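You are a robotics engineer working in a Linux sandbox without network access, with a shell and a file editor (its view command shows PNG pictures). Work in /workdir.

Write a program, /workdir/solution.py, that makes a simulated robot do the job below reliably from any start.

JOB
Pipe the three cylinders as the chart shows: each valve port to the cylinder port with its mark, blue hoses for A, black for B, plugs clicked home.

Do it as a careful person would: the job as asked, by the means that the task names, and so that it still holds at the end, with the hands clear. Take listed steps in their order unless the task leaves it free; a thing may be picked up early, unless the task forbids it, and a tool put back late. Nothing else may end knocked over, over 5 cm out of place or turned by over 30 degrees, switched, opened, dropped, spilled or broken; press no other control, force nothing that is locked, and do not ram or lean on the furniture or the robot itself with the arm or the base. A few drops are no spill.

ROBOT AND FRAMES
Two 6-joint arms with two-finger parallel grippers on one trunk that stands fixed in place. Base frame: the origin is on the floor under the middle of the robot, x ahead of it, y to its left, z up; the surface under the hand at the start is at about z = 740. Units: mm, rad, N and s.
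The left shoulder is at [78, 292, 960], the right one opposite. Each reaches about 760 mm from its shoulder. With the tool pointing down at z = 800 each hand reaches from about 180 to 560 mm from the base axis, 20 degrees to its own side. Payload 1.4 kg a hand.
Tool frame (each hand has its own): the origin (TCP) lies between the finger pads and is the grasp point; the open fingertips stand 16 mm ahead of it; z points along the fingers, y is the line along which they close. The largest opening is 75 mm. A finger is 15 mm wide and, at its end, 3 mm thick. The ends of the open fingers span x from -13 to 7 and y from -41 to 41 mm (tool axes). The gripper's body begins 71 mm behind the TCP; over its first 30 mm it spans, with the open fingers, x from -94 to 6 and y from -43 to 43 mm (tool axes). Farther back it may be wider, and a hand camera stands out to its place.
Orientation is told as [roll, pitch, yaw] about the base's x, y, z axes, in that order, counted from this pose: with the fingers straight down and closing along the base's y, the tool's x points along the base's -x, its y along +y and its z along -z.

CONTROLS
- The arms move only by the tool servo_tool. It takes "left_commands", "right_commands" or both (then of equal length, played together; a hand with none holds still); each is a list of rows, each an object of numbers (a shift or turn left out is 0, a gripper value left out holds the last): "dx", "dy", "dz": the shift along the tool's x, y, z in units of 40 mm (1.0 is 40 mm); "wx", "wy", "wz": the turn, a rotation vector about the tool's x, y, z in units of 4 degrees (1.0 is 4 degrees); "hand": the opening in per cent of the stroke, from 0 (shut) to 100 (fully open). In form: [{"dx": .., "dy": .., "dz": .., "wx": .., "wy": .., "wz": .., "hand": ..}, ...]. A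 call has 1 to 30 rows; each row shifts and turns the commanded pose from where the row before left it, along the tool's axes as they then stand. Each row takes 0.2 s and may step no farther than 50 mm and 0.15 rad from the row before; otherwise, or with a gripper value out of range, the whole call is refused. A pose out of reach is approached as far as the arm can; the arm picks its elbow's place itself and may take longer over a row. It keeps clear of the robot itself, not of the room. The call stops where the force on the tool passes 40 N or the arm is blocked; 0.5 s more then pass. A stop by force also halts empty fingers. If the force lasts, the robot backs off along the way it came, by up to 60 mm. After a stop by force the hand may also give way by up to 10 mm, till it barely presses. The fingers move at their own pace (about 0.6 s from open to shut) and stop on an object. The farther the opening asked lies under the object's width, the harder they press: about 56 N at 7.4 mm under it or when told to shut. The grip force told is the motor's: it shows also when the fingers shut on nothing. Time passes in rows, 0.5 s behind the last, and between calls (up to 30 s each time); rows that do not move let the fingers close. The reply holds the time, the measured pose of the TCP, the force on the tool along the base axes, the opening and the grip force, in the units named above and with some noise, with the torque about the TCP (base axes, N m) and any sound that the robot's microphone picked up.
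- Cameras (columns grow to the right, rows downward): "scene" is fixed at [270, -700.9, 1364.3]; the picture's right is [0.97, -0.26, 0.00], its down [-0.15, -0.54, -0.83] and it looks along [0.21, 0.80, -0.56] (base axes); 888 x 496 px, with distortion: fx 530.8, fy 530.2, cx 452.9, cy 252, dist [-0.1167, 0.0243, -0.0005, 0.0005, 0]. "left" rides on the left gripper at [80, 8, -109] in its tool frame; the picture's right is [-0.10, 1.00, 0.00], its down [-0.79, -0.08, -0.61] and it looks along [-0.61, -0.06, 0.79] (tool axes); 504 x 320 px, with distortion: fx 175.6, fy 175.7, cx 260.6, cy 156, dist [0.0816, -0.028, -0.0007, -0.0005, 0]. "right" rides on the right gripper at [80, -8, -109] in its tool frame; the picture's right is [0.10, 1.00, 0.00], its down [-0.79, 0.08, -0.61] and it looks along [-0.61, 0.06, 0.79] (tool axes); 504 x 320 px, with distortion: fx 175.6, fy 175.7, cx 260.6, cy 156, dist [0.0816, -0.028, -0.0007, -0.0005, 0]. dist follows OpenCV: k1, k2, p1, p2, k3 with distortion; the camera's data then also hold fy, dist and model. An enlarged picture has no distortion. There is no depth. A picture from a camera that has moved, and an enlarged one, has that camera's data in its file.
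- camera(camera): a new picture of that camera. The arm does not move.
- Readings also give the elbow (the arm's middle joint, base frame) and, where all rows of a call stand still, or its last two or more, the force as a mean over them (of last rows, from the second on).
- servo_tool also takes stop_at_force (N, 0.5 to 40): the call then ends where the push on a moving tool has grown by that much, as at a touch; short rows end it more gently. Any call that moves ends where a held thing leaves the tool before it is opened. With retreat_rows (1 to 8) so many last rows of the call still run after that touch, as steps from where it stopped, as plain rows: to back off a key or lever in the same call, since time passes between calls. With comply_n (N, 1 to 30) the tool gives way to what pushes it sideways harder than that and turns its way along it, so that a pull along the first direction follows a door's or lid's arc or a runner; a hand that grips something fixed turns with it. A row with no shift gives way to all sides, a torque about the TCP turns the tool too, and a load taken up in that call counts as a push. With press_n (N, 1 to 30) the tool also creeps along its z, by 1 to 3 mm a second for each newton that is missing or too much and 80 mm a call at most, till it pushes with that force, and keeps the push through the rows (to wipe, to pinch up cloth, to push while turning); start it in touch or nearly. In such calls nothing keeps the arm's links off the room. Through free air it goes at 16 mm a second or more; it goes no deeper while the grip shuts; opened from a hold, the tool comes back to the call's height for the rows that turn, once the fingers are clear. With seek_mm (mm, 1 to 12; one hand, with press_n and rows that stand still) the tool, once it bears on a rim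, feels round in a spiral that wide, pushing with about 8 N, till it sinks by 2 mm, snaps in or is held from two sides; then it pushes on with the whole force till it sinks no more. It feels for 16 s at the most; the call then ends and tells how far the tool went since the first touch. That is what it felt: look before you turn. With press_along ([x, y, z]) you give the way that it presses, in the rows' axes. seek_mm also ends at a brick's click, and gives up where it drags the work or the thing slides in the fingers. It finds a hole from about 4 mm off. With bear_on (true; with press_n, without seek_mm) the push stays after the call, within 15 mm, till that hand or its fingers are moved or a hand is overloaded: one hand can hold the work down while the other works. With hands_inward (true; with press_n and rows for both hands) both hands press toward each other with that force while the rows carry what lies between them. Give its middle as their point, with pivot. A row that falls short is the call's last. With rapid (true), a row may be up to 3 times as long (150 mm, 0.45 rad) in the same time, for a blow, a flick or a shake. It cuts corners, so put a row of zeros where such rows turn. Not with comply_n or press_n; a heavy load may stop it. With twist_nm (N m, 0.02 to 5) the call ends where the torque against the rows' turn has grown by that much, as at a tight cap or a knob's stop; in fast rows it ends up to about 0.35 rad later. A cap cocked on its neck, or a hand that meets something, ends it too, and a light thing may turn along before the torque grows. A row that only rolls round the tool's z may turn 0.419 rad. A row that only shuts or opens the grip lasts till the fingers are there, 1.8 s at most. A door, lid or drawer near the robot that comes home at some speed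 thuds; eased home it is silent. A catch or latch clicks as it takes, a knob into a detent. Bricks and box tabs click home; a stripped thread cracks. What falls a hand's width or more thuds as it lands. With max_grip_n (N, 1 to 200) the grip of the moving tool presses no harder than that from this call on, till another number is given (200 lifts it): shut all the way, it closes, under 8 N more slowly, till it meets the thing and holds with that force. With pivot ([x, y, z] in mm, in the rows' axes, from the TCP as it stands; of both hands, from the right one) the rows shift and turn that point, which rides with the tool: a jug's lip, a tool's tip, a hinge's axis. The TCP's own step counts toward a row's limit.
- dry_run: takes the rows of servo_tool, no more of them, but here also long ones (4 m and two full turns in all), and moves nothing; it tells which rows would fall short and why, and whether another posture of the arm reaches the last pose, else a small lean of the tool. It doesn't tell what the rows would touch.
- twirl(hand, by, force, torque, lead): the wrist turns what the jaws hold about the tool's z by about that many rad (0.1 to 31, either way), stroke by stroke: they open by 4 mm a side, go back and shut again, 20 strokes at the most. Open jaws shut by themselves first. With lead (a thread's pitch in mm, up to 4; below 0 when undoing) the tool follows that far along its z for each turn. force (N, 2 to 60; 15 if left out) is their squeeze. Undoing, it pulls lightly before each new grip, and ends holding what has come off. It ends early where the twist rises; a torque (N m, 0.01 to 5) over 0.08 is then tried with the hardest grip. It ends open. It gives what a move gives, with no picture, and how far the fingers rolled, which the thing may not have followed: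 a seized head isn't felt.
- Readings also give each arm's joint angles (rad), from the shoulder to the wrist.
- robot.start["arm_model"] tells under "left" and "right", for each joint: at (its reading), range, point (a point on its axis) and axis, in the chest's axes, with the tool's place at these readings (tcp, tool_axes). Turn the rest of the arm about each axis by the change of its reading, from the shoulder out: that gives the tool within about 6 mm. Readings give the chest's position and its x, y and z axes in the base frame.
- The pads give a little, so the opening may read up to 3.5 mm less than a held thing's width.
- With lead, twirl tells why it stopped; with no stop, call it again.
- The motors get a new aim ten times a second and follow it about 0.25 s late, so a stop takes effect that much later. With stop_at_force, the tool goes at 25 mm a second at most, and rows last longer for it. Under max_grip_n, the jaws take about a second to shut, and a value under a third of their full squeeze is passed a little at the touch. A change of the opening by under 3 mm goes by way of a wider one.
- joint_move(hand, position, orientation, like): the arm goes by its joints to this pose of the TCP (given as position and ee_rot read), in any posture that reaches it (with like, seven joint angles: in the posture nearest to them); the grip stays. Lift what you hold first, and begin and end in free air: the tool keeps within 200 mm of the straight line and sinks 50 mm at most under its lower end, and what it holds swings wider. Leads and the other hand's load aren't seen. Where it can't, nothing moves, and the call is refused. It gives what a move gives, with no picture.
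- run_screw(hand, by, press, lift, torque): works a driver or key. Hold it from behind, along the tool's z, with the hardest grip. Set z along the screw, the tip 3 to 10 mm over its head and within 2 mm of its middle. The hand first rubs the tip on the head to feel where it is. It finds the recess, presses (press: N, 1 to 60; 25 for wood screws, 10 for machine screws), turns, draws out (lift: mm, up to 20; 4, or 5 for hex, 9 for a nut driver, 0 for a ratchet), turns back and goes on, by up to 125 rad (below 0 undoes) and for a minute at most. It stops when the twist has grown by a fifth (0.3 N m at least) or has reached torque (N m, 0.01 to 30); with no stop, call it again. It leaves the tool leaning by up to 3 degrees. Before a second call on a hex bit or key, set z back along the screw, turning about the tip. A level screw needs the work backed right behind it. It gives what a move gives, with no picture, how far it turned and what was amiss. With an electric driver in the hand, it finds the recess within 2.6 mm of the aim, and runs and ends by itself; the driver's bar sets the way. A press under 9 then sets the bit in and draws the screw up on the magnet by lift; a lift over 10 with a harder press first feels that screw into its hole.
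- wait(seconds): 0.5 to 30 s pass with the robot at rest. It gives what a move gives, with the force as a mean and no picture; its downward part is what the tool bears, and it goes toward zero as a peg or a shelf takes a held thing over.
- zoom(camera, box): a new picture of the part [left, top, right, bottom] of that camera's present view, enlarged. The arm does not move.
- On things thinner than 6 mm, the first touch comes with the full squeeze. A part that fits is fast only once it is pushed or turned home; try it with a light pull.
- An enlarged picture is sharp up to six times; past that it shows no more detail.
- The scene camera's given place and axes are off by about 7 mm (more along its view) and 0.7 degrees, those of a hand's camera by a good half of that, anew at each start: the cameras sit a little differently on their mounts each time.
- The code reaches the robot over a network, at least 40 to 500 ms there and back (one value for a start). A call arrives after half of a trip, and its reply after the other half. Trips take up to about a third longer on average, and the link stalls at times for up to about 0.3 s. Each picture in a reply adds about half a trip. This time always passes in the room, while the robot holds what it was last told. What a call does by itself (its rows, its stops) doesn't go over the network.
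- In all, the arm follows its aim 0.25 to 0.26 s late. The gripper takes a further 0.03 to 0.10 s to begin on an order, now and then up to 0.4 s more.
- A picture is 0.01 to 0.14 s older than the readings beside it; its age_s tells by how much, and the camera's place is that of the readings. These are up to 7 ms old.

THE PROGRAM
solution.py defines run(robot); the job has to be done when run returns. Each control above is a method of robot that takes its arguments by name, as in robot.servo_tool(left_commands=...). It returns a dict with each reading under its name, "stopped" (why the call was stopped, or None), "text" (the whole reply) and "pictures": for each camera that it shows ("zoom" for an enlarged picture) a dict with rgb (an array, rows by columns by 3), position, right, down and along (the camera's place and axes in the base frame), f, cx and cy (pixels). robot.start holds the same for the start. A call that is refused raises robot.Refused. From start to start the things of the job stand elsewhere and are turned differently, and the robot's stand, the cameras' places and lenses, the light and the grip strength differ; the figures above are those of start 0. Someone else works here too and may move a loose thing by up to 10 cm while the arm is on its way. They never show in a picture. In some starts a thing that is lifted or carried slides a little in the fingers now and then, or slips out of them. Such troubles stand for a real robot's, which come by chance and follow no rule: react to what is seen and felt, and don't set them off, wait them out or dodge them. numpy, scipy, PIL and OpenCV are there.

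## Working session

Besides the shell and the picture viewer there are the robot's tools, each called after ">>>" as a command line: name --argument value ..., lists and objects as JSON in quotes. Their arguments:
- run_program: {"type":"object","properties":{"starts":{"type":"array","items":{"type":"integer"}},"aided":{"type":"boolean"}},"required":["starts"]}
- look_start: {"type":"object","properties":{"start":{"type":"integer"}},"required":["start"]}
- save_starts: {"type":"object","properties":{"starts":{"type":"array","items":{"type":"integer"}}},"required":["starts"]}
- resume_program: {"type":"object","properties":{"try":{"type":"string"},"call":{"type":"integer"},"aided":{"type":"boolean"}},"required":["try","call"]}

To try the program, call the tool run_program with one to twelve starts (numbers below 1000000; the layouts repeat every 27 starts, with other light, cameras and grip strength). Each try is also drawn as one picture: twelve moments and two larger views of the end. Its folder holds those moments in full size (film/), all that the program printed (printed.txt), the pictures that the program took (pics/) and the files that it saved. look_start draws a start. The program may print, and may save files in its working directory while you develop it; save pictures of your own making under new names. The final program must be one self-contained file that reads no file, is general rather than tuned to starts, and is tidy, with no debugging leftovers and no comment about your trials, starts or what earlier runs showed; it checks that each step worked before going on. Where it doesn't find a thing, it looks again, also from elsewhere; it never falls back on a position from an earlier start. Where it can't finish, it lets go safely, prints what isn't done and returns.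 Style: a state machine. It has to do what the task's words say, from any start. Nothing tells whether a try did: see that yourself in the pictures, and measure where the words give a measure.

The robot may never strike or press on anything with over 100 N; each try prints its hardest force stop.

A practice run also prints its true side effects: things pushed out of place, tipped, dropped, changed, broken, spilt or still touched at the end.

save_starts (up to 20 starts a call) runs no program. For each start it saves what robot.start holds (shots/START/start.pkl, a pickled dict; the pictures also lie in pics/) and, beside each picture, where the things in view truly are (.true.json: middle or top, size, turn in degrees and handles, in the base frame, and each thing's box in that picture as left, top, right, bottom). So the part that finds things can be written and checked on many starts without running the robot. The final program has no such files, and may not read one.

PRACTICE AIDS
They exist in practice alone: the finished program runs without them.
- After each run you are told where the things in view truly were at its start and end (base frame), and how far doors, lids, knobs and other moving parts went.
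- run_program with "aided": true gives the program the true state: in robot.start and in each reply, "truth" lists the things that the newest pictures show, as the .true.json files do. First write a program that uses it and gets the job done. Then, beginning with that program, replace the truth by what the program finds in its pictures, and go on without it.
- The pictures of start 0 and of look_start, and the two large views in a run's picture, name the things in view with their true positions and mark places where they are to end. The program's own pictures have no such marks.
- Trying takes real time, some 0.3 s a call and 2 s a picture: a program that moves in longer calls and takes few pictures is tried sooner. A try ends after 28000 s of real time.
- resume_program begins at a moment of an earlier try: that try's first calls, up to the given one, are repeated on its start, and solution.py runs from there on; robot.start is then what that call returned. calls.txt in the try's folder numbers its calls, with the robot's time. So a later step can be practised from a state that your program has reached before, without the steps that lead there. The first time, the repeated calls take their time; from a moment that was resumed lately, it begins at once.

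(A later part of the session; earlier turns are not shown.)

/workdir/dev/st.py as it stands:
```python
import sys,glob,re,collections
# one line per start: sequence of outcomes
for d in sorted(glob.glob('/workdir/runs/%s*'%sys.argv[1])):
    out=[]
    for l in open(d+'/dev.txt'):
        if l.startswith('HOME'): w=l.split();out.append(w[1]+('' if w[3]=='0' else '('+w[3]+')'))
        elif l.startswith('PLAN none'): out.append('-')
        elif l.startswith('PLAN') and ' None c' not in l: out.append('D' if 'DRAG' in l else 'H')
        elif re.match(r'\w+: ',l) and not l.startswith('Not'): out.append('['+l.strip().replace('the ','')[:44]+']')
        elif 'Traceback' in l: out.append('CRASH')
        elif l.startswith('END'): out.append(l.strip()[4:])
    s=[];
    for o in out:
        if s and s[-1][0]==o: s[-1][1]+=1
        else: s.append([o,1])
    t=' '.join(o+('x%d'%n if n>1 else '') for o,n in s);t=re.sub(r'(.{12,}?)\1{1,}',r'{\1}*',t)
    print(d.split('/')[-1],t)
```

```bash
cd /workdir/dev; python3 st.py 036 | cut -c1-700; grep -n "out c3A\|seat:" /workdir/runs/036_start61/dev.txt; ls /workdir/runs/036_start61
```

```text
036_start35 v3B c3B v3A c3A v1B c1B H [hoist: left arm did not get there: held back] v1A c1A v2A c2A Hx2 v2B c2B calls 875 real 2598
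036_start36 v3B c3B v3A c3A H v1A c1A v1B c1B v2B c2B v2A c2A(2) calls 718 real 2046
036_start37 v3B c3B v3A c3A v1A c1A v1B c1B H v2A c2A v2B c2B calls 685 real 1870
036_start38 v1A c1A v1B c1B v3B c3B v3A c3A H v2B c2B H v2A c2A calls 741 real 2272
036_start39 v1A c1A(1) v1B [pick: fingers shut to 4 mm, not on plug alon] - D - H - c1B v3B c3B v3A c3A H v2B c2B v2A c2A calls 836 real 2399
036_start52 v3B c3B H v1A c1A v1B(1) c1B v3A c3A H v2B c2B H v2A c2A calls 781 real 2320
036_start53 v3A(1) c3A v3B c3B H [align: plug sits too badly in fingers for va] v1A c1A v1B c1B(1) H v2B [align: right arm did not get there: held bac] [lay_down: right arm did not get there: held ] D [pick: right arm did not get there: stopped i] c2B H v2A(1) c2A calls 996 real 2691
036_start54 v3B c3B v3A c3A v1A c1A v1B c1B H v2B c2B v2A{ -x5 [survey: no plug can be taken]}* - D -x5 [survey: no plug can be taken] - D c2A calls 1115 real 3107
036_start55 v3B [pick: there is no room to take plug] H c3B [hoist: right arm did not get there: held bac] [lay_down: right arm did not get there: out o]x3 v1B c1B v3A c3A H v1A c1A v2B c2B v2A c2A(1) calls 792 real 2172
036_start61 v3B [pick: right arm did not get there: stopped i] c3B v3A c3A v1A c1A [pick: there is no room to take plug] H [pick: fingers shut to 3 mm, not on plug alon] H [lay_down: right arm did not get there: held ]x2 v1B c1B H v2A c2A v2B c2B calls 829 real 2329
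139:   out c3A -0.9
259:   out c3A 2.5
448:   out c3A 2.5
calls.txt
dev.txt
film
film.png
moves.pkl
pics
printed.txt
rec
solution.py
```

View /workdir/runs/036_start61/film.png

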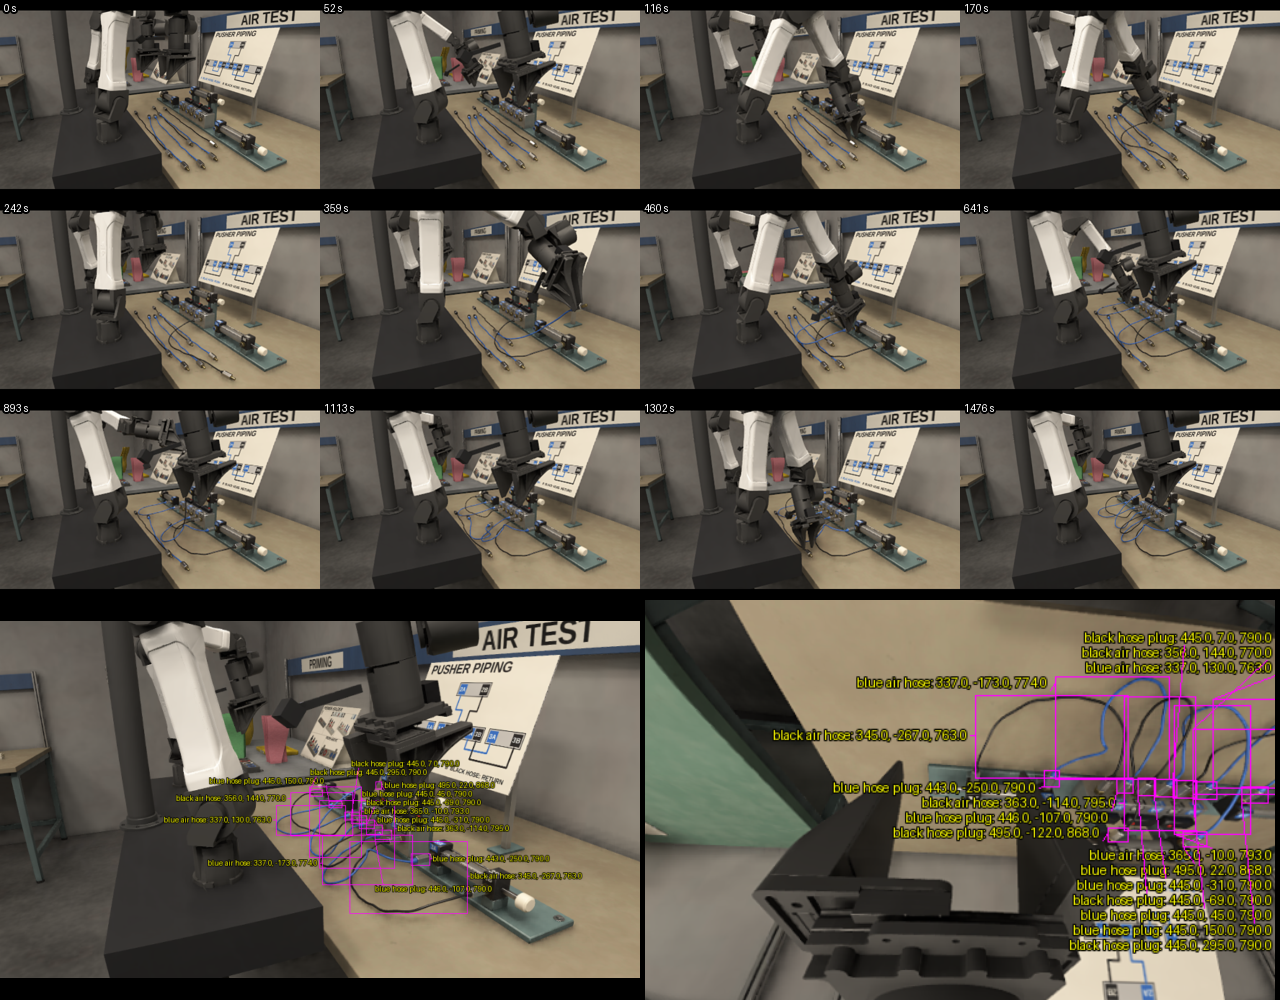

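```bash
cd /workdir/dev; sed -n 205,275p /workdir/runs/036_start61/dev.txt | cut -c1-230; cat /workdir/runs/03[346]*/dev.txt | grep "   out " | awk '{print int($3*2+100.5)/2-50}' | sort -n | uniq -c | tr '\n' ';'; grep -n "def protrusion" -A32 src/e_zplug.py
```

```text
   fit count 233 0.49 [  8.1   8.7 -24.3   1.1  -5.   -0.5] bla(-112,-194,-86|0.76)
   fit count 233 0.57 [ 3.6  2.7 -4.7 12.  -2.7 -0.9] bla(-112,-194,-86|0.76)
   fit count 237 0.53 [  0.6  -2.6  -1.8 -10.9   0.5  -3.9] blu(-165,138,85|0.75)
   fit count 239 0.39 [ 2.  -1.6 -0.5  0.3  1.2 -0.1] bla(-86,259,86|0.71)
   fit count 239 0.39 [  3.9  -1.7 -12.2  -0.2  -7.4  -0.1] bla(-86,259,86|0.71)
   fit count 239 0.38 [  2.   -1.6  -2.5 -11.5  -0.7   0.3] bla(-86,259,86|0.71)
   count 6 unseen 0 0
PLAN 3s right bla(-111,-190,-88|0.76) sw 0 ln 0 t 30 gc 15.8 -> v1B bla(-135,30,-35|0.00) c 51  pic 244
   links blu(-201,-314,-89|0.89)-blu(-163,138,81|0.75):40 bla(-204,232,88|0.88)-bla(-214,-226,-96|0.81):108 bla(-111,-190,-88|0.76)-bla(-85,261,86|0.71):108
   loc 244 plan right (72, 0.71) None
pick call 392 pic 246
   fit pick 246 0.55 [ 5.  -1.4 -3.5  9.9 -1.3 -1.8] bla(-111,-190,-88|0.76)
   steer 4 [ 0.8 -0.5 -0.1]
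pick: the fingers shut to 3 mm, not on the plug alone
recover call 399 pic 248
   loc 248 survey right (299, 0.9) [-0.1 -0.5 -0.1  0.  -0.1 -0. ]
   fit count 256 0.33 [ 1.4 -3.  -3.2  0.2  0.3  0.6] bla(-86,262,86|0.75)
   fit count 256 0.34 [  1.8  -1.8 -13.    0.6  -7.9   0.4] bla(-86,262,86|0.75)
   fit count 256 0.34 [ -1.3   1.    1.6 -24.2   0.4  -0. ] bla(-86,262,86|0.75)
   fit count 260 0.54 [ -0.5  -2.4  -0.4 -10.1   1.2  -3.8] blu(-166,138,85|0.72)
   fit count 262 0.41 [ 0.5  3.8 -4.8 -0.9  3.1 -0.5] bla(-105,-194,-86|0.68)
   fit count 262 0.43 [  2.8   3.6 -16.2  11.   -5.4   0. ] bla(-105,-194,-86|0.68)
   fit count 262 0.40 [  2.5   1.5  -4.3 -11.7  -1.3  -0.4] bla(-105,-194,-86|0.68)
   fit count 266 0.28 [-13.4  -2.2  -1.8   6.9  -9.3   2.1] bla(-206,-187,60|0.53)
   fit count 266 0.24 [-10.5   1.4  -8.6   3.1  -1.3   4.9] bla(-206,-187,60|0.53)
   fit count 266 0.25 [ 3.7  6.9 14.2 -1.  -4.9  1.3] bla(-206,-187,60|0.53)
   fit count 270 0.27 [  2.4   6.    3.2   6.7 -16.3  -4.7] bla(-215,-182,97|0.53)
   fit count 270 0.27 [ -5.1   5.    6.2 -12.7  -0.3   3.6] bla(-215,-182,97|0.53)
   fit count 270 0.36 [ 5.1 -0.6 13.  -2.9 -2.  -0.7] bla(-215,-182,97|0.53)
   fit count 274 0.32 [-10.9   0.8  -0.5   4.6   3.8  -0.6] bla(-208,193,-89|0.47)
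   fit count 274 0.31 [  8.6  12.  -14.1   3.9   9.1  -0.1] bla(-208,193,-89|0.47)
   fit count 274 0.26 [ -4.4   1.1   9.   -5.  -30.8   4.4] bla(-208,193,-89|0.47)
   fit count 278 0.17 [-3.6 -5.5 -2.   3.4 -2.6  0.8] bla(-199,-194,37|0.46)
   fit count 278 0.19 [-1.  -2.5 -9.2 -1.8  3.5 -7.7] bla(-199,-194,37|0.46)
   fit count 278 0.21 [ 1.5 -5.2 -9.7  0.8  7.1 -3.1] bla(-199,-194,37|0.46)
   count 5 unseen 0 1
PLAN 6s right bla(-105,-191,-87|0.68) sw 12 ln 0 t 30 gc 15.1 -> v1B bla(-135,0,-35|0.00) c 51  pic 283
   links blu(-200,-314,-89|0.92)-blu(-163,138,81|0.72):40 bla(-205,232,89|0.89)-bla(-214,-226,-94|0.88):51 bla(-105,-191,-87|0.68)-?:0
   loc 283 plan right (85, 0.76) None
pick call 420 pic 285
   fit pick 285 0.53 [ 4.8  0.7 -5.5 11.5 -3.4 -1.6] bla(-105,-191,-87|0.68)
   steer 3 [ 0.1 -0.7 -0.1]
   gap 15.8
lay_down: the right arm did not get there: held back
recover call 431 pic 287
lay_down: the right arm did not get there: held back
recover call 433 pic 287
   loc 287 look_at_rig right (733, 0.8) [-0.4  0.5 -0.2 -0.3 -0.2 -0.2]
   fit inspect 290 0.72 [ 2.8 -0.2  0.5 10.9 -0.   0. ] 
   out v3A -0.3
   fit inspect 292 0.60 [ 5.9 -0.4 -2.5  7.1 -1.2  0.2] 
   out v3B -0.6
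   loc 294 look_at_rig right (438, 0.67) [ 0.1 -0.1  0.3  0.1 -0.1  0.2]
   fit inspect 297 0.65 [ 1.9  0.  -1.5 -5.6 -1.9  1.1] 
   out c3A 2.5
   fit inspect 299 0.60 [  6.3  -1.5  -2.5 -13.1  -0.6  -0.4] 
   out c3B -1.0
   loc 301 look_at_rig left (736, 0.77) [-0.5 -0.4  0.3  0.3 -0.   0.1]
   fit inspect 304 0.69 [ 2.2 -0.   1.4 -1.6  0.4 -0. ] 
   out v1A -0.5
   loc 306 look_at_rig left (468, 0.69) [-0.1 -1.3  0.5 -0.2  0.  -0.2]
   fit inspect 309 0.64 [ 4.  -0.6 -0.  -1.7  0.9 -0.6] 
   out c1A -1.0
   loc 311 survey right (486, 0.76) [-0.1  1.   0.1 -0.   0.1  0.1]
   fit count 319 0.53 [  0.2  -1.6  -0.3 -10.9   0.9  -4. ] blu(-166,139,85|0.75)
   fit count 321 0.54 [-0.5  1.8  2.7 -2.5  9.6 -3. ] bla(-94,-125,10|0.70)
   count 6 unseen 0 0
PLAN 2s left bla(-95,-124,6|0.70) sw 0 ln -12 t 30 gc 9.8 -> v1B None c 32 land bla(-105,422,90|0.00) pic 324
   links blu(-200,-314,-89|0.90)-blu(-164,139,81|0.75):40 bla(-205,232,89|0.88)-bla(-214,-225,-95|0.82):66 bla(-105,263,88|0.82)-bla(-95,-124,6|0.70):66
   loc 324 plan left (220, 0.79) [1.5 0.8 0.5 0.  0.  0.1]
pick call 475 pic 326
      1 -3.5;      2 -3;      8 -2.5;     13 -2;     75 -1.5;    198 -1;    255 -0.5;     86 0;     26 0.5;      4 1;      2 2.5;114:def protrusion(arm, port, random):
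115-    """How far a close-up shows the port's plug to stand out of its home; infinite if it shows the bare rings."""
116-    picture = close_up(arm, PORTS[port] - 10 * X, 5)
117-    camera, rings, home = arm.camera(picture.joints), add_rings(Edges(), port), home_pose(port)
118-    pose, agreement = fit_plug(picture, camera, colour_of(port), shifted(home, -3 * X), spread([4, 2, 2], [3, 2, 2]), random)
119-    if agreement > 0.3:
120-        miss, sight = (pose - home)[:3, 3], pose[:3, 3] - camera[:3, 3]
121-        return miss[2] * sight[0] / sight[2] - miss[0]
122-    seen = rings.search(picture, inverse(camera), PORTS[port], spread(2.5, 0.1), (1.5, 1, 0.7), random)
123-    _, _, count, share = rings.fit([picture], seen, PORTS[port], spread(1, 0.1), (1.5, 1.2))
124-    return np.inf if count * share > 0.7 * len(rings.rows) else 0.0
125-
126-
127-def sight_doubt(seen):
128-    """How a pose that looks nearly right may still be off: mostly along the line of sight."""
129-    sight = unit(inverse(seen)[:3, 3])
130-    return spread(1.2, [9, 6, 4]) + 60 * np.pad(np.outer(sight, sight), (0, 3))
```

```bash
cd /workdir/dev; grep -l "reseat" /workdir/runs/*/dev.txt | head; grep -c "seat:" /workdir/runs/*/dev.txt | grep -v ":0"; cat rv.py; cat pw.py; python3 rv.py 036_start61:283:6
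```

```text
/workdir/runs/032_start12/dev.txt
/workdir/runs/032_start8/dev.txt
/workdir/runs/032_start12/dev.txt:2
/workdir/runs/032_start8/dev.txt:2
/workdir/runs/034_start27/dev.txt:1
/workdir/runs/034_start34/dev.txt:1
from fake import *
import re
# rv.py run:from:count  maps at each PLAN with the logged move
ims=[]
for arg in sys.argv[1:]:
    n,k,c=arg.split(':');R=Run(n);S=surveys(R);L=[l for l in open(R.dir+'/dev.txt') if re.match(r'PLAN \d',l) and int(l.split()[-1])>=int(k)][:int(c)]
    for l in L:
        no=int(l.split()[-1]);first=[s for s in S if s<=no][-1];prev=[s for s in S if s<first]
        pl=[i for i in R.kind('plan') if i<no];t=open(R.dir+'/dev.txt').read();before=t[:t.index(l)].split('\n');none=[b for b in before if b.startswith('PLAN')][-1:]
        if none and none[0].startswith('PLAN none'): first=[s for s in S if s<=no][-1-int(none[0].split()[2])]
        M=survey_at(R,first);im=mapimg(M,[],1.0,rgbmap(M));pts=[np.array(m,float) for m in re.findall(r'\((-?\d+),(-?\d+),',l)]
        for ends,route,m in R.get(pl[-1])['hoses']:
            if any(e is not None and isinstance(e[1],str) for e in ends):
                for q in route[::2]: cv2.circle(im,M.f(q),1,(0,255,255),-1)
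        cv2.circle(im,M.f(pts[0]),12,(0,0,255),1)
        if len(pts)>1: cv2.arrowedLine(im,M.f(pts[0]),M.f(pts[1]),(0,0,255),1,tipLength=.05)
        im=label(im[:305,20:-20],n+' '+re.sub(r'\|[\d.]+','',l[9:-1]));ims.append(cv2.resize(im,None,fx=.72,fy=.72,interpolation=cv2.INTER_AREA))
mont(ims,'/workdir/v/a.png',2)
from fake import *
import time,lib
# pw.py run:picno ... all wishes of the planner at a logged plan
def F(e): return '?' if e is None else '%s(%.0f,%.0f,%.0f)'%(e.colour[:3],*e.place,np.degrees(e.heading)) if isinstance(e,Plug) else e[0][0]+e[1]
def load(arg):
    n,k=arg.split(':');R=Run(n);pi=[i for i in R.kind('plan') if i<int(k)][-1];first=[s for s in surveys(R) if s<=pi][-1]
    for i in R.kind('pic'):
        if i<first and (r:=R.get(i))['box'] is None: R.arms[r['side']].calibration.values=r['values']
    M=survey_at(R,first);E=lambda e:Plug(*e) if e is not None and len(e)>2 else e
    H=[Hose(tuple(map(E,e)),r,m) for e,r,m in R.get(pi)['hoses']];P=[e for h in H for e in h.ends if isinstance(e,Plug)]
    return M,P,H,Planner(list(R.arms.values()),M.plugged,M,P,H,find_loops(M,M.plugged),[])
def G(m): return '-' if m is None else '%s sw%.0f t%.0f gc%.0f %s c%.0f'%(m.grasp.arm.side[0],np.degrees(m.grasp.swing),np.degrees(m.grasp.tilt),m.grasp.cost,F(m.spot or m.landing) if (m.spot or m.landing) else '',m.cost)
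if __name__=='__main__':
  ims=[]
  for arg in sys.argv[1:]:
    v=arg.endswith('v');arg=arg.rstrip('v');M,P,H,PL=load(arg);print(arg)
    if v:
      for h in H+[h.reversed() for h in H]:
        if h.is_loose() and h.ends[0] is not None:
            for port in open_ports(M.plugged):
                if colour_of(port)==h.ends[0].colour and other_port(port) not in M.plugged and PL.takers(port):
                    print('  ',F(h.ends[0]),F(port),'out %.0f land %.0f'%(PL.outlook(h,port),PL.landings(port)[0][0]),'| D',G(PL.direct(h.ends[0],port)),'| H',G(PL.handover(h.ends[0],port)))
    t=time.time();m=PL.choose(True);print('  ->',m and F(m.grasp.plug),m and m.port and F(m.port),G(m),'%.0fs'%(time.time()-t))
    im=mapimg(M,P,1.0,rgbmap(M))
    if m:
        pts=[m.grasp.plug.place]+([m.landing.place] if m.landing is not None else [])+[m.spot.place if m.spot else PORTS[m.port][:2]]
        for a,b in zip(pts,pts[1:]): cv2.arrowedLine(im,M.f(a),M.f(b),(0,0,255),1,tipLength=.05)
    ims.append(cv2.resize(label(im[:305,20:-20],arg),None,fx=.72,fy=.72,interpolation=cv2.INTER_AREA))
  mont(ims,'/workdir/v/a.png',2)
```

View /workdir/v/a.png

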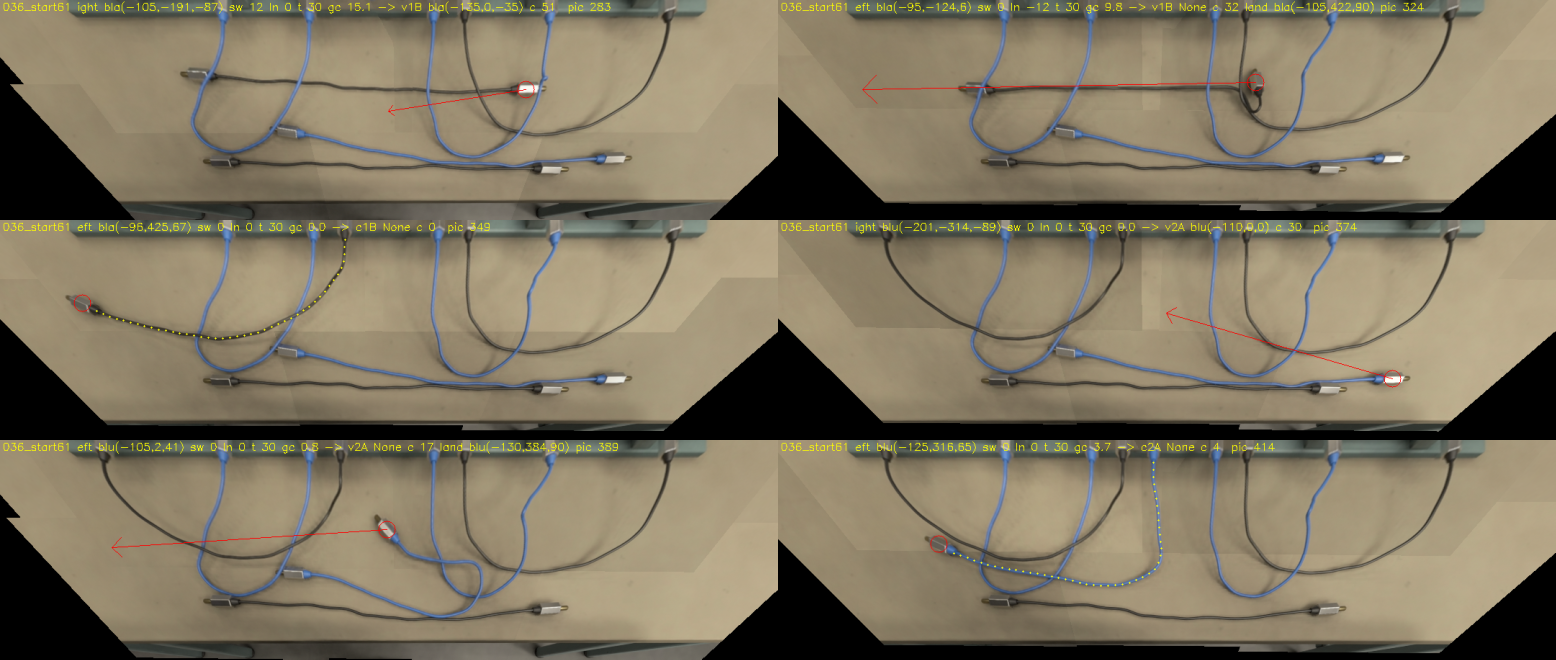

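```bash
cd /workdir/dev; grep -A16 "^seat:" /workdir/runs/032_start8/dev.txt | cut -c1-170 | head -50; echo; grep -B1 -A3 "^seat:" /workdir/runs/034_start27/dev.txt | cut -c1-170; grep "   out " /workdir/runs/03[346]*/dev.txt | awk '$4>0.6'
```

```text
seat: c3B stands out 5
   loc 185 look_at_rig right (801, 0.9) [-0.5 -0.1 -0.4 -0.3 -0.2 -0. ]
   fit inspect 188 0.70 [  3.4  -0.2  -0.8 -13.9  -0.8   0.2] 
   out v3B 0.4
   loc 190 look_at_rig right (503, 0.83) [ 0.  -0.4 -0.   0.4 -0.2  0.2]
   fit inspect 193 0.62 [ 0.2 -1.5 -2.7  1.1 -0.2  0.2] 
   out c3B 5.3
seat: c3B stands out 5
   loc 195 reseat right (210, 0.81) [ 0.4  0.7  0.5  0.5 -0.2  0.2]
   steer 1 [-0.2 -0.1  0.3]
   steer 5 [-0.3 -1.4  0. ]
   ! 257 servo_tool stopped in row 13 (right hand): the arm was blocked; the commanded pose is  []
   extra 257 {'heard': 'snap'}
   loc 198 look_at_rig right (810, 0.9) [-0.4  0.2 -0.4 -0.3 -0.2 -0.1]
   fit inspect 201 0.70 [  3.7  -0.1  -1.1 -13.6  -1.    0.2] 
   out v3B 0.4
   loc 203 look_at_rig right (496, 0.81) [-0.4 -0.6 -0.2  0.3 -0.2  0.2]
   fit inspect 206 0.62 [  6.6  -1.5  -2.6 -10.4  -0.3  -0.2] 
   out c3B -1.1
   loc 208 look_at_rig left (853, 0.9) [-0.1  0.3 -0.4  0.1 -0.  -0. ]
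   loc 211 look_at_rig left (525, 0.83) [ 3.5 -0.1 -0.7 -0.3  0.1 -0.4]
Not done: no plug is home in valve 1A, valve 1B, valve 2A, valve 2B, valve 3A, cylinder 1A, cylinder 1B, cylinder 2A, cylinder 2B, cylinder 3A
CPU {'calibrate': 14, 'survey': 8, 'count': 37, 'plan': 54, 'pick': 3, 'align': 3, 'enter': 3, 'press': 0, 'release': 0, 'confirm': 2, 'drag': 1, 'inspect': 6, 'reseat': 
END calls 278 real 639

   out c3B inf
seat: c3B stands out inf
   loc 680 survey left (296, 0.92) [-0.   0.  -0.3  0.1 -0.1  0. ]
   count 1 unseen 0 0
PLAN 0s right bla(-87,-344,-9|0.85) sw 0 ln 0 t 30 gc 7.9 -> c3B None c 8  pic 689
/workdir/runs/033_start23/dev.txt:   out c1B 1.2
/workdir/runs/034_start27/dev.txt:   out c3B inf
/workdir/runs/034_start29/dev.txt:   out c1A 0.9
/workdir/runs/034_start30/dev.txt:   out c1B 0.8
/workdir/runs/034_start31/dev.txt:   out v2B 0.7
/workdir/runs/034_start33/dev.txt:   out v2B 0.7
/workdir/runs/034_start34/dev.txt:   out c3B inf
/workdir/runs/036_start35/dev.txt:   out v1B 0.7
/workdir/runs/036_start36/dev.txt:   out c2A 1.0
/workdir/runs/036_start61/dev.txt:   out c3A 2.5
/workdir/runs/036_start61/dev.txt:   out c3A 2.5
```

```bash
cd /workdir/dev; grep -n "PLAN\|HOME\|^[a-z_]*: \|links\|count [0-9]* unseen" /workdir/runs/036_start54/dev.txt | awk '/HOME v2A/{f=1} f' | cut -c1-200 | head -60
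```

```text
395:HOME v2A tries 0 n 11
429:   count 0 unseen 1 0
430:PLAN none 1 pic 484
431:   links v2A-?:0
442:   count 1 unseen 0 0
443:PLAN none 2 pic 505
444:   links blu(-16,-216,-8|0.51)-v2A:40
446:   count 1 unseen 0 0
447:PLAN none 3 pic 514
448:   links blu(-16,-216,-8|0.51)-v2A:40
450:   count 1 unseen 0 0
451:PLAN none 4 pic 523
452:   links blu(-16,-216,-8|0.51)-v2A:40
454:   count 1 unseen 0 0
455:PLAN none 5 pic 532
456:   links blu(-16,-216,-8|0.51)-v2A:40
457:survey: no plug can be taken
487:   count 0 unseen 1 0
488:PLAN none 1 pic 577
489:   links v2A-?:0
503:   count 1 unseen 0 0
504:PLAN none 2 pic 602
505:   links blu(-16,-215,-3|0.51)-v2A:40
507:   count 1 unseen 0 0
508:PLAN none 3 pic 611
509:   links blu(-16,-215,-3|0.51)-v2A:40
511:   count 1 unseen 0 0
512:PLAN none 4 pic 620
513:   links blu(-16,-215,-3|0.51)-v2A:40
515:   count 1 unseen 0 0
516:PLAN none 5 pic 629
517:   links blu(-16,-215,-3|0.51)-v2A:40
518:survey: no plug can be taken
548:   count 0 unseen 1 0
549:PLAN none 1 pic 674
550:   links v2A-?:0
564:   count 1 unseen 0 0
565:PLAN none 2 pic 699
566:   links blu(-17,-212,-4|0.51)-v2A:40
568:   count 1 unseen 0 0
569:PLAN none 3 pic 708
570:   links blu(-17,-212,-4|0.51)-v2A:40
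572:   count 1 unseen 0 0
573:PLAN none 4 pic 717
574:   links blu(-17,-212,-4|0.51)-v2A:40
576:   count 1 unseen 0 0
577:PLAN none 5 pic 726
578:   links blu(-17,-212,-4|0.51)-v2A:40
579:survey: no plug can be taken
612:   count 0 unseen 1 0
613:PLAN none 1 pic 775
614:   links v2A-?:0
640:   count 0 unseen 1 0
641:PLAN 2s left blu(-245,37,177|0.00) sw 180 ln 0 t -17 gc 3.3 -> DRAG blu(-120,144,120|0.00) c 16 land blu(-89,91,120|0.00) pic 816
642:   links v2A-?:0
671:   count 0 unseen 1 0
672:PLAN none 1 pic 859
673:   links v2A-?:0
690:   count 1 unseen 0 0
691:PLAN none 2 pic 888
```

```bash
cd /workdir/dev; grep -n "PLAN\|HOME\|^[a-z_]*: \|links\|count [0-9]* unseen" /workdir/runs/036_start54/dev.txt | tail -22 | cut -c1-200; sed -n 372,445p /workdir/runs/036_start54/dev.txt | grep -v "push\|steer" | cut -c1-150 | head -70; python3 rv.py 036_start54:440:4
```

```text
691:PLAN none 2 pic 888
692:   links blu(-15,-216,-4|0.48)-v2A:40
694:   count 1 unseen 0 0
695:PLAN none 3 pic 897
696:   links blu(-15,-216,-4|0.48)-v2A:40
698:   count 1 unseen 0 0
699:PLAN none 4 pic 906
700:   links blu(-15,-216,-4|0.48)-v2A:40
702:   count 1 unseen 0 0
703:PLAN none 5 pic 915
704:   links blu(-15,-216,-4|0.48)-v2A:40
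705:survey: no plug can be taken
732:   count 0 unseen 1 0
733:PLAN none 1 pic 956
734:   links v2A-?:0
754:   count 0 unseen 1 0
755:PLAN 1s left blu(-243,82,172|0.00) sw 180 ln 0 t -17 gc 3.3 -> DRAG blu(-120,169,116|0.00) c 15 land blu(-92,111,116|0.00) pic 989
756:   links v2A-?:0
762:   count 1 unseen 0 0
763:PLAN 0s left blu(-252,108,-151|0.69) sw 24 ln 0 t 30 gc 3.7 -> c2A None c 4  pic 1002
764:   links blu(-252,108,-151|0.69)-v2A:40
784:HOME c2A tries 0 n 12
   count 2 unseen 0 0
PLAN 2s left blu(-209,212,82|0.97) sw 0 ln 0 t 30 gc 0.0 -> v2A None c 8 land blu(-160,384,90|0.00) pic 419
   links blu(-209,212,82|0.97)-blu(-219,-245,-91|0.94):40
   loc 419 plan left (68, 0.71) None
pick call 629 pic 421
   fit pick 421 0.73 [-1.   1.4 -1.3  0.9  0.2  0.2] blu(-209,212,82|0.97)
   gap 16.1
align call 647 pic 423
   fit align 423 0.77 [ -0.8  -0.1  -0.3 -11.   -0.4  -0.3] 
   loc 425 align left (279, 0.82) [-0.1 -1.   0.4  0.2  0.2 -0.2]
   tip [-21.    0.1  -1.2] True
enter call 656 pic 428
   fit enter 428 0.81 [ 0.2 -0.1  0.1  0.9 -0.3 -0.2] 
   loc 430 enter left (255, 0.8) [-1.5 -1.1 -0.1  0.   0.2 -0.4]
   tip [ 5.2 -0.2 -0. ] True
   ! 667 servo_tool stopped in row 10 (left hand): the arm was blocked; the commanded pose is n []
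   extra 667 {'heard': 'snap'}
HOME v2A tries 0 n 11
   fit confirm 433 0.72 [ 3.  -2.7  0.6  1.   0.1 -0.3] 
   out v2A -0.7
   loc 435 survey left (350, 0.87) [-0.4  0.2 -0.7  0.   0.1  0. ]
   fit count 443 0.19 [ -3.2  12.5   0.8 -12.7   5.8  12.5] blu(-56,16,-19|0.60)
   fit count 443 0.24 [-8.5 -9.3  9.  12.1 27.2 -5.2] blu(-56,16,-19|0.60)
   fit count 443 0.24 [ 8.9  2.6 -5.6  1.6  5.9  2.6] blu(-56,16,-19|0.60)
   fit count 447 0.25 [-8.4 -2.3  3.  -6.3  6.   1.6] blu(-8,203,-93|0.57)
   fit count 447 0.30 [-6.9 -4.2 -8.1 -6.   4.   7.7] blu(-8,203,-93|0.57)
   fit count 447 0.23 [ -3.9  17.6 -13.3  25.8  -3.7   5.6] blu(-8,203,-93|0.57)
   fit count 451 0.29 [-13.5   2.    3.8  -5.7 -18.   -7.1] blu(-24,94,-142|0.56)
   fit count 451 0.32 [ -8.4   0.2  -4.5  -1.2 -27.3  -7.7] blu(-24,94,-142|0.56)
   fit count 451 0.32 [-8.   2.6 -5.1 -2.2 -3.8 -2.9] blu(-24,94,-142|0.56)
   fit count 455 0.20 [ -2.5  -8.1  -5.7 -10.2  19.8  -6.1] blu(-63,18,-18|0.56)
   fit count 455 0.25 [-17.7   7.2  10.3   0.2  -0.7   4.1] blu(-63,18,-18|0.56)
   fit count 455 0.28 [-13.2  -2.8  14.3   0.1   1.8   0.5] blu(-63,18,-18|0.56)
   fit count 459 0.26 [-3.1  0.7  2.6  2.5  4.7  1.3] blu(-8,125,93|0.55)
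   fit count 459 0.30 [ -4.7  -2.7 -13.2   6.   14.4 -12.6] blu(-8,125,93|0.55)
   fit count 459 0.27 [ -4.6   0.2   0.   23.9   9.1 -12.9] blu(-8,125,93|0.55)
   fit count 463 0.25 [  2.3  -4.   -4.8   9.    1.  -12.5] blu(-94,32,162|0.55)
   fit count 463 0.25 [-15.7  -2.8  -4.9  -6.5   6.6  12.7] blu(-94,32,162|0.55)
   fit count 463 0.27 [-2.4  0.1 -1.2 -0.2  8.7  0. ] blu(-94,32,162|0.55)
   fit count 467 0.29 [ -0.8 -12.4  -3.8  10.4  -3.3 -10.1] blu(-8,244,92|0.54)
   fit count 467 0.26 [ -8.9  -3.3 -11.3  -7.   13.2 -17.7] blu(-8,244,92|0.54)
   fit count 467 0.37 [ 16.8  -8.8 -17.4   9.5  13.3  -0.5] blu(-8,244,92|0.54)
   fit count 471 0.25 [-10.8  -5.    4.4  -7.8 -17.3   2.2] blu(-23,31,140|0.52)
   fit count 471 0.31 [ -4.7   0.2   5.2   7.7 -36.7   1.9] blu(-23,31,140|0.52)
   fit count 471 0.35 [-21.9 -10.9  -9.   17.4  -2.1   8.7] blu(-23,31,140|0.52)
   fit count 475 0.28 [-10.1  -5.7   3.8  -6.6 -16.9  -2.9] blu(-23,-55,141|0.50)
   fit count 475 0.32 [ -8.4  -1.7  -5.2  -9.5 -30.    5.6] blu(-23,-55,141|0.50)
   fit count 475 0.36 [-0.8 -1.  -1.6  9.8 -4.2  3.3] blu(-23,-55,141|0.50)
   fit count 479 0.28 [-3.6  3.  -1.9  8.2 12.2 -6.5] blu(-9,-87,-96|0.50)
   fit count 479 0.28 [-5.3 -7.4 -3.4  5.7  6.1 -4.4] blu(-9,-87,-96|0.50)
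   fit count 479 0.30 [ 2.2  4.3 -5.4 10.4 -2.1 -1.2] blu(-9,-87,-96|0.50)
   count 0 unseen 1 0
PLAN none 1 pic 484
   links v2A-?:0
   loc 484 survey left (214, 0.82) [-0.3 -0.4 -0.2 -0.1 -0.  -0.2]
   fit count 492 0.20 [ -3.6  -3.7   1.8 -10.3   5.9   5.2] blu(-57,-8,-25|0.56)
   fit count 492 0.22 [-2.1 24.9  4.3  5.2 12.9  5.4] blu(-57,-8,-25|0.56)
   fit count 492 0.23 [ 18.9  -3.6  -5.3  -1.3 -13.   10.4] blu(-57,-8,-25|0.56)
   fit count 496 0.22 [-7.1  8.9 -3.   7.5 15.3  5.5] blu(-41,-11,-23|0.51)
   fit count 496 0.23 [10.9  9.5 15.9  0.6 -3.8 -6. ] blu(-41,-11,-23|0.51)
   fit count 496 0.27 [-15.4   2.2  11.4  -5.1   0.4   1. ] blu(-41,-11,-23|0.51)
   fit count 500 0.24 [ 3.1  4.8  0.2 12.4 -5.5  0.9] blu(-18,-256,-12|0.51)
   fit count 500 0.30 [27.   2.9 -7.2  4.7 -0.4 -3.6] blu(-18,-256,-12|0.51)
   fit count 500 0.45 [-38.   36.9  22.8  -3.5  -3.8   7.8] blu(-18,-256,-12|0.51)
   count 1 unseen 0 0
PLAN none 2 pic 505
   links blu(-16,-216,-8|0.51)-v2A:40
   loc 505 survey right (190, 0.69) [-0.5 -0.3 -0.2  0.2  0.  -0.2]
```

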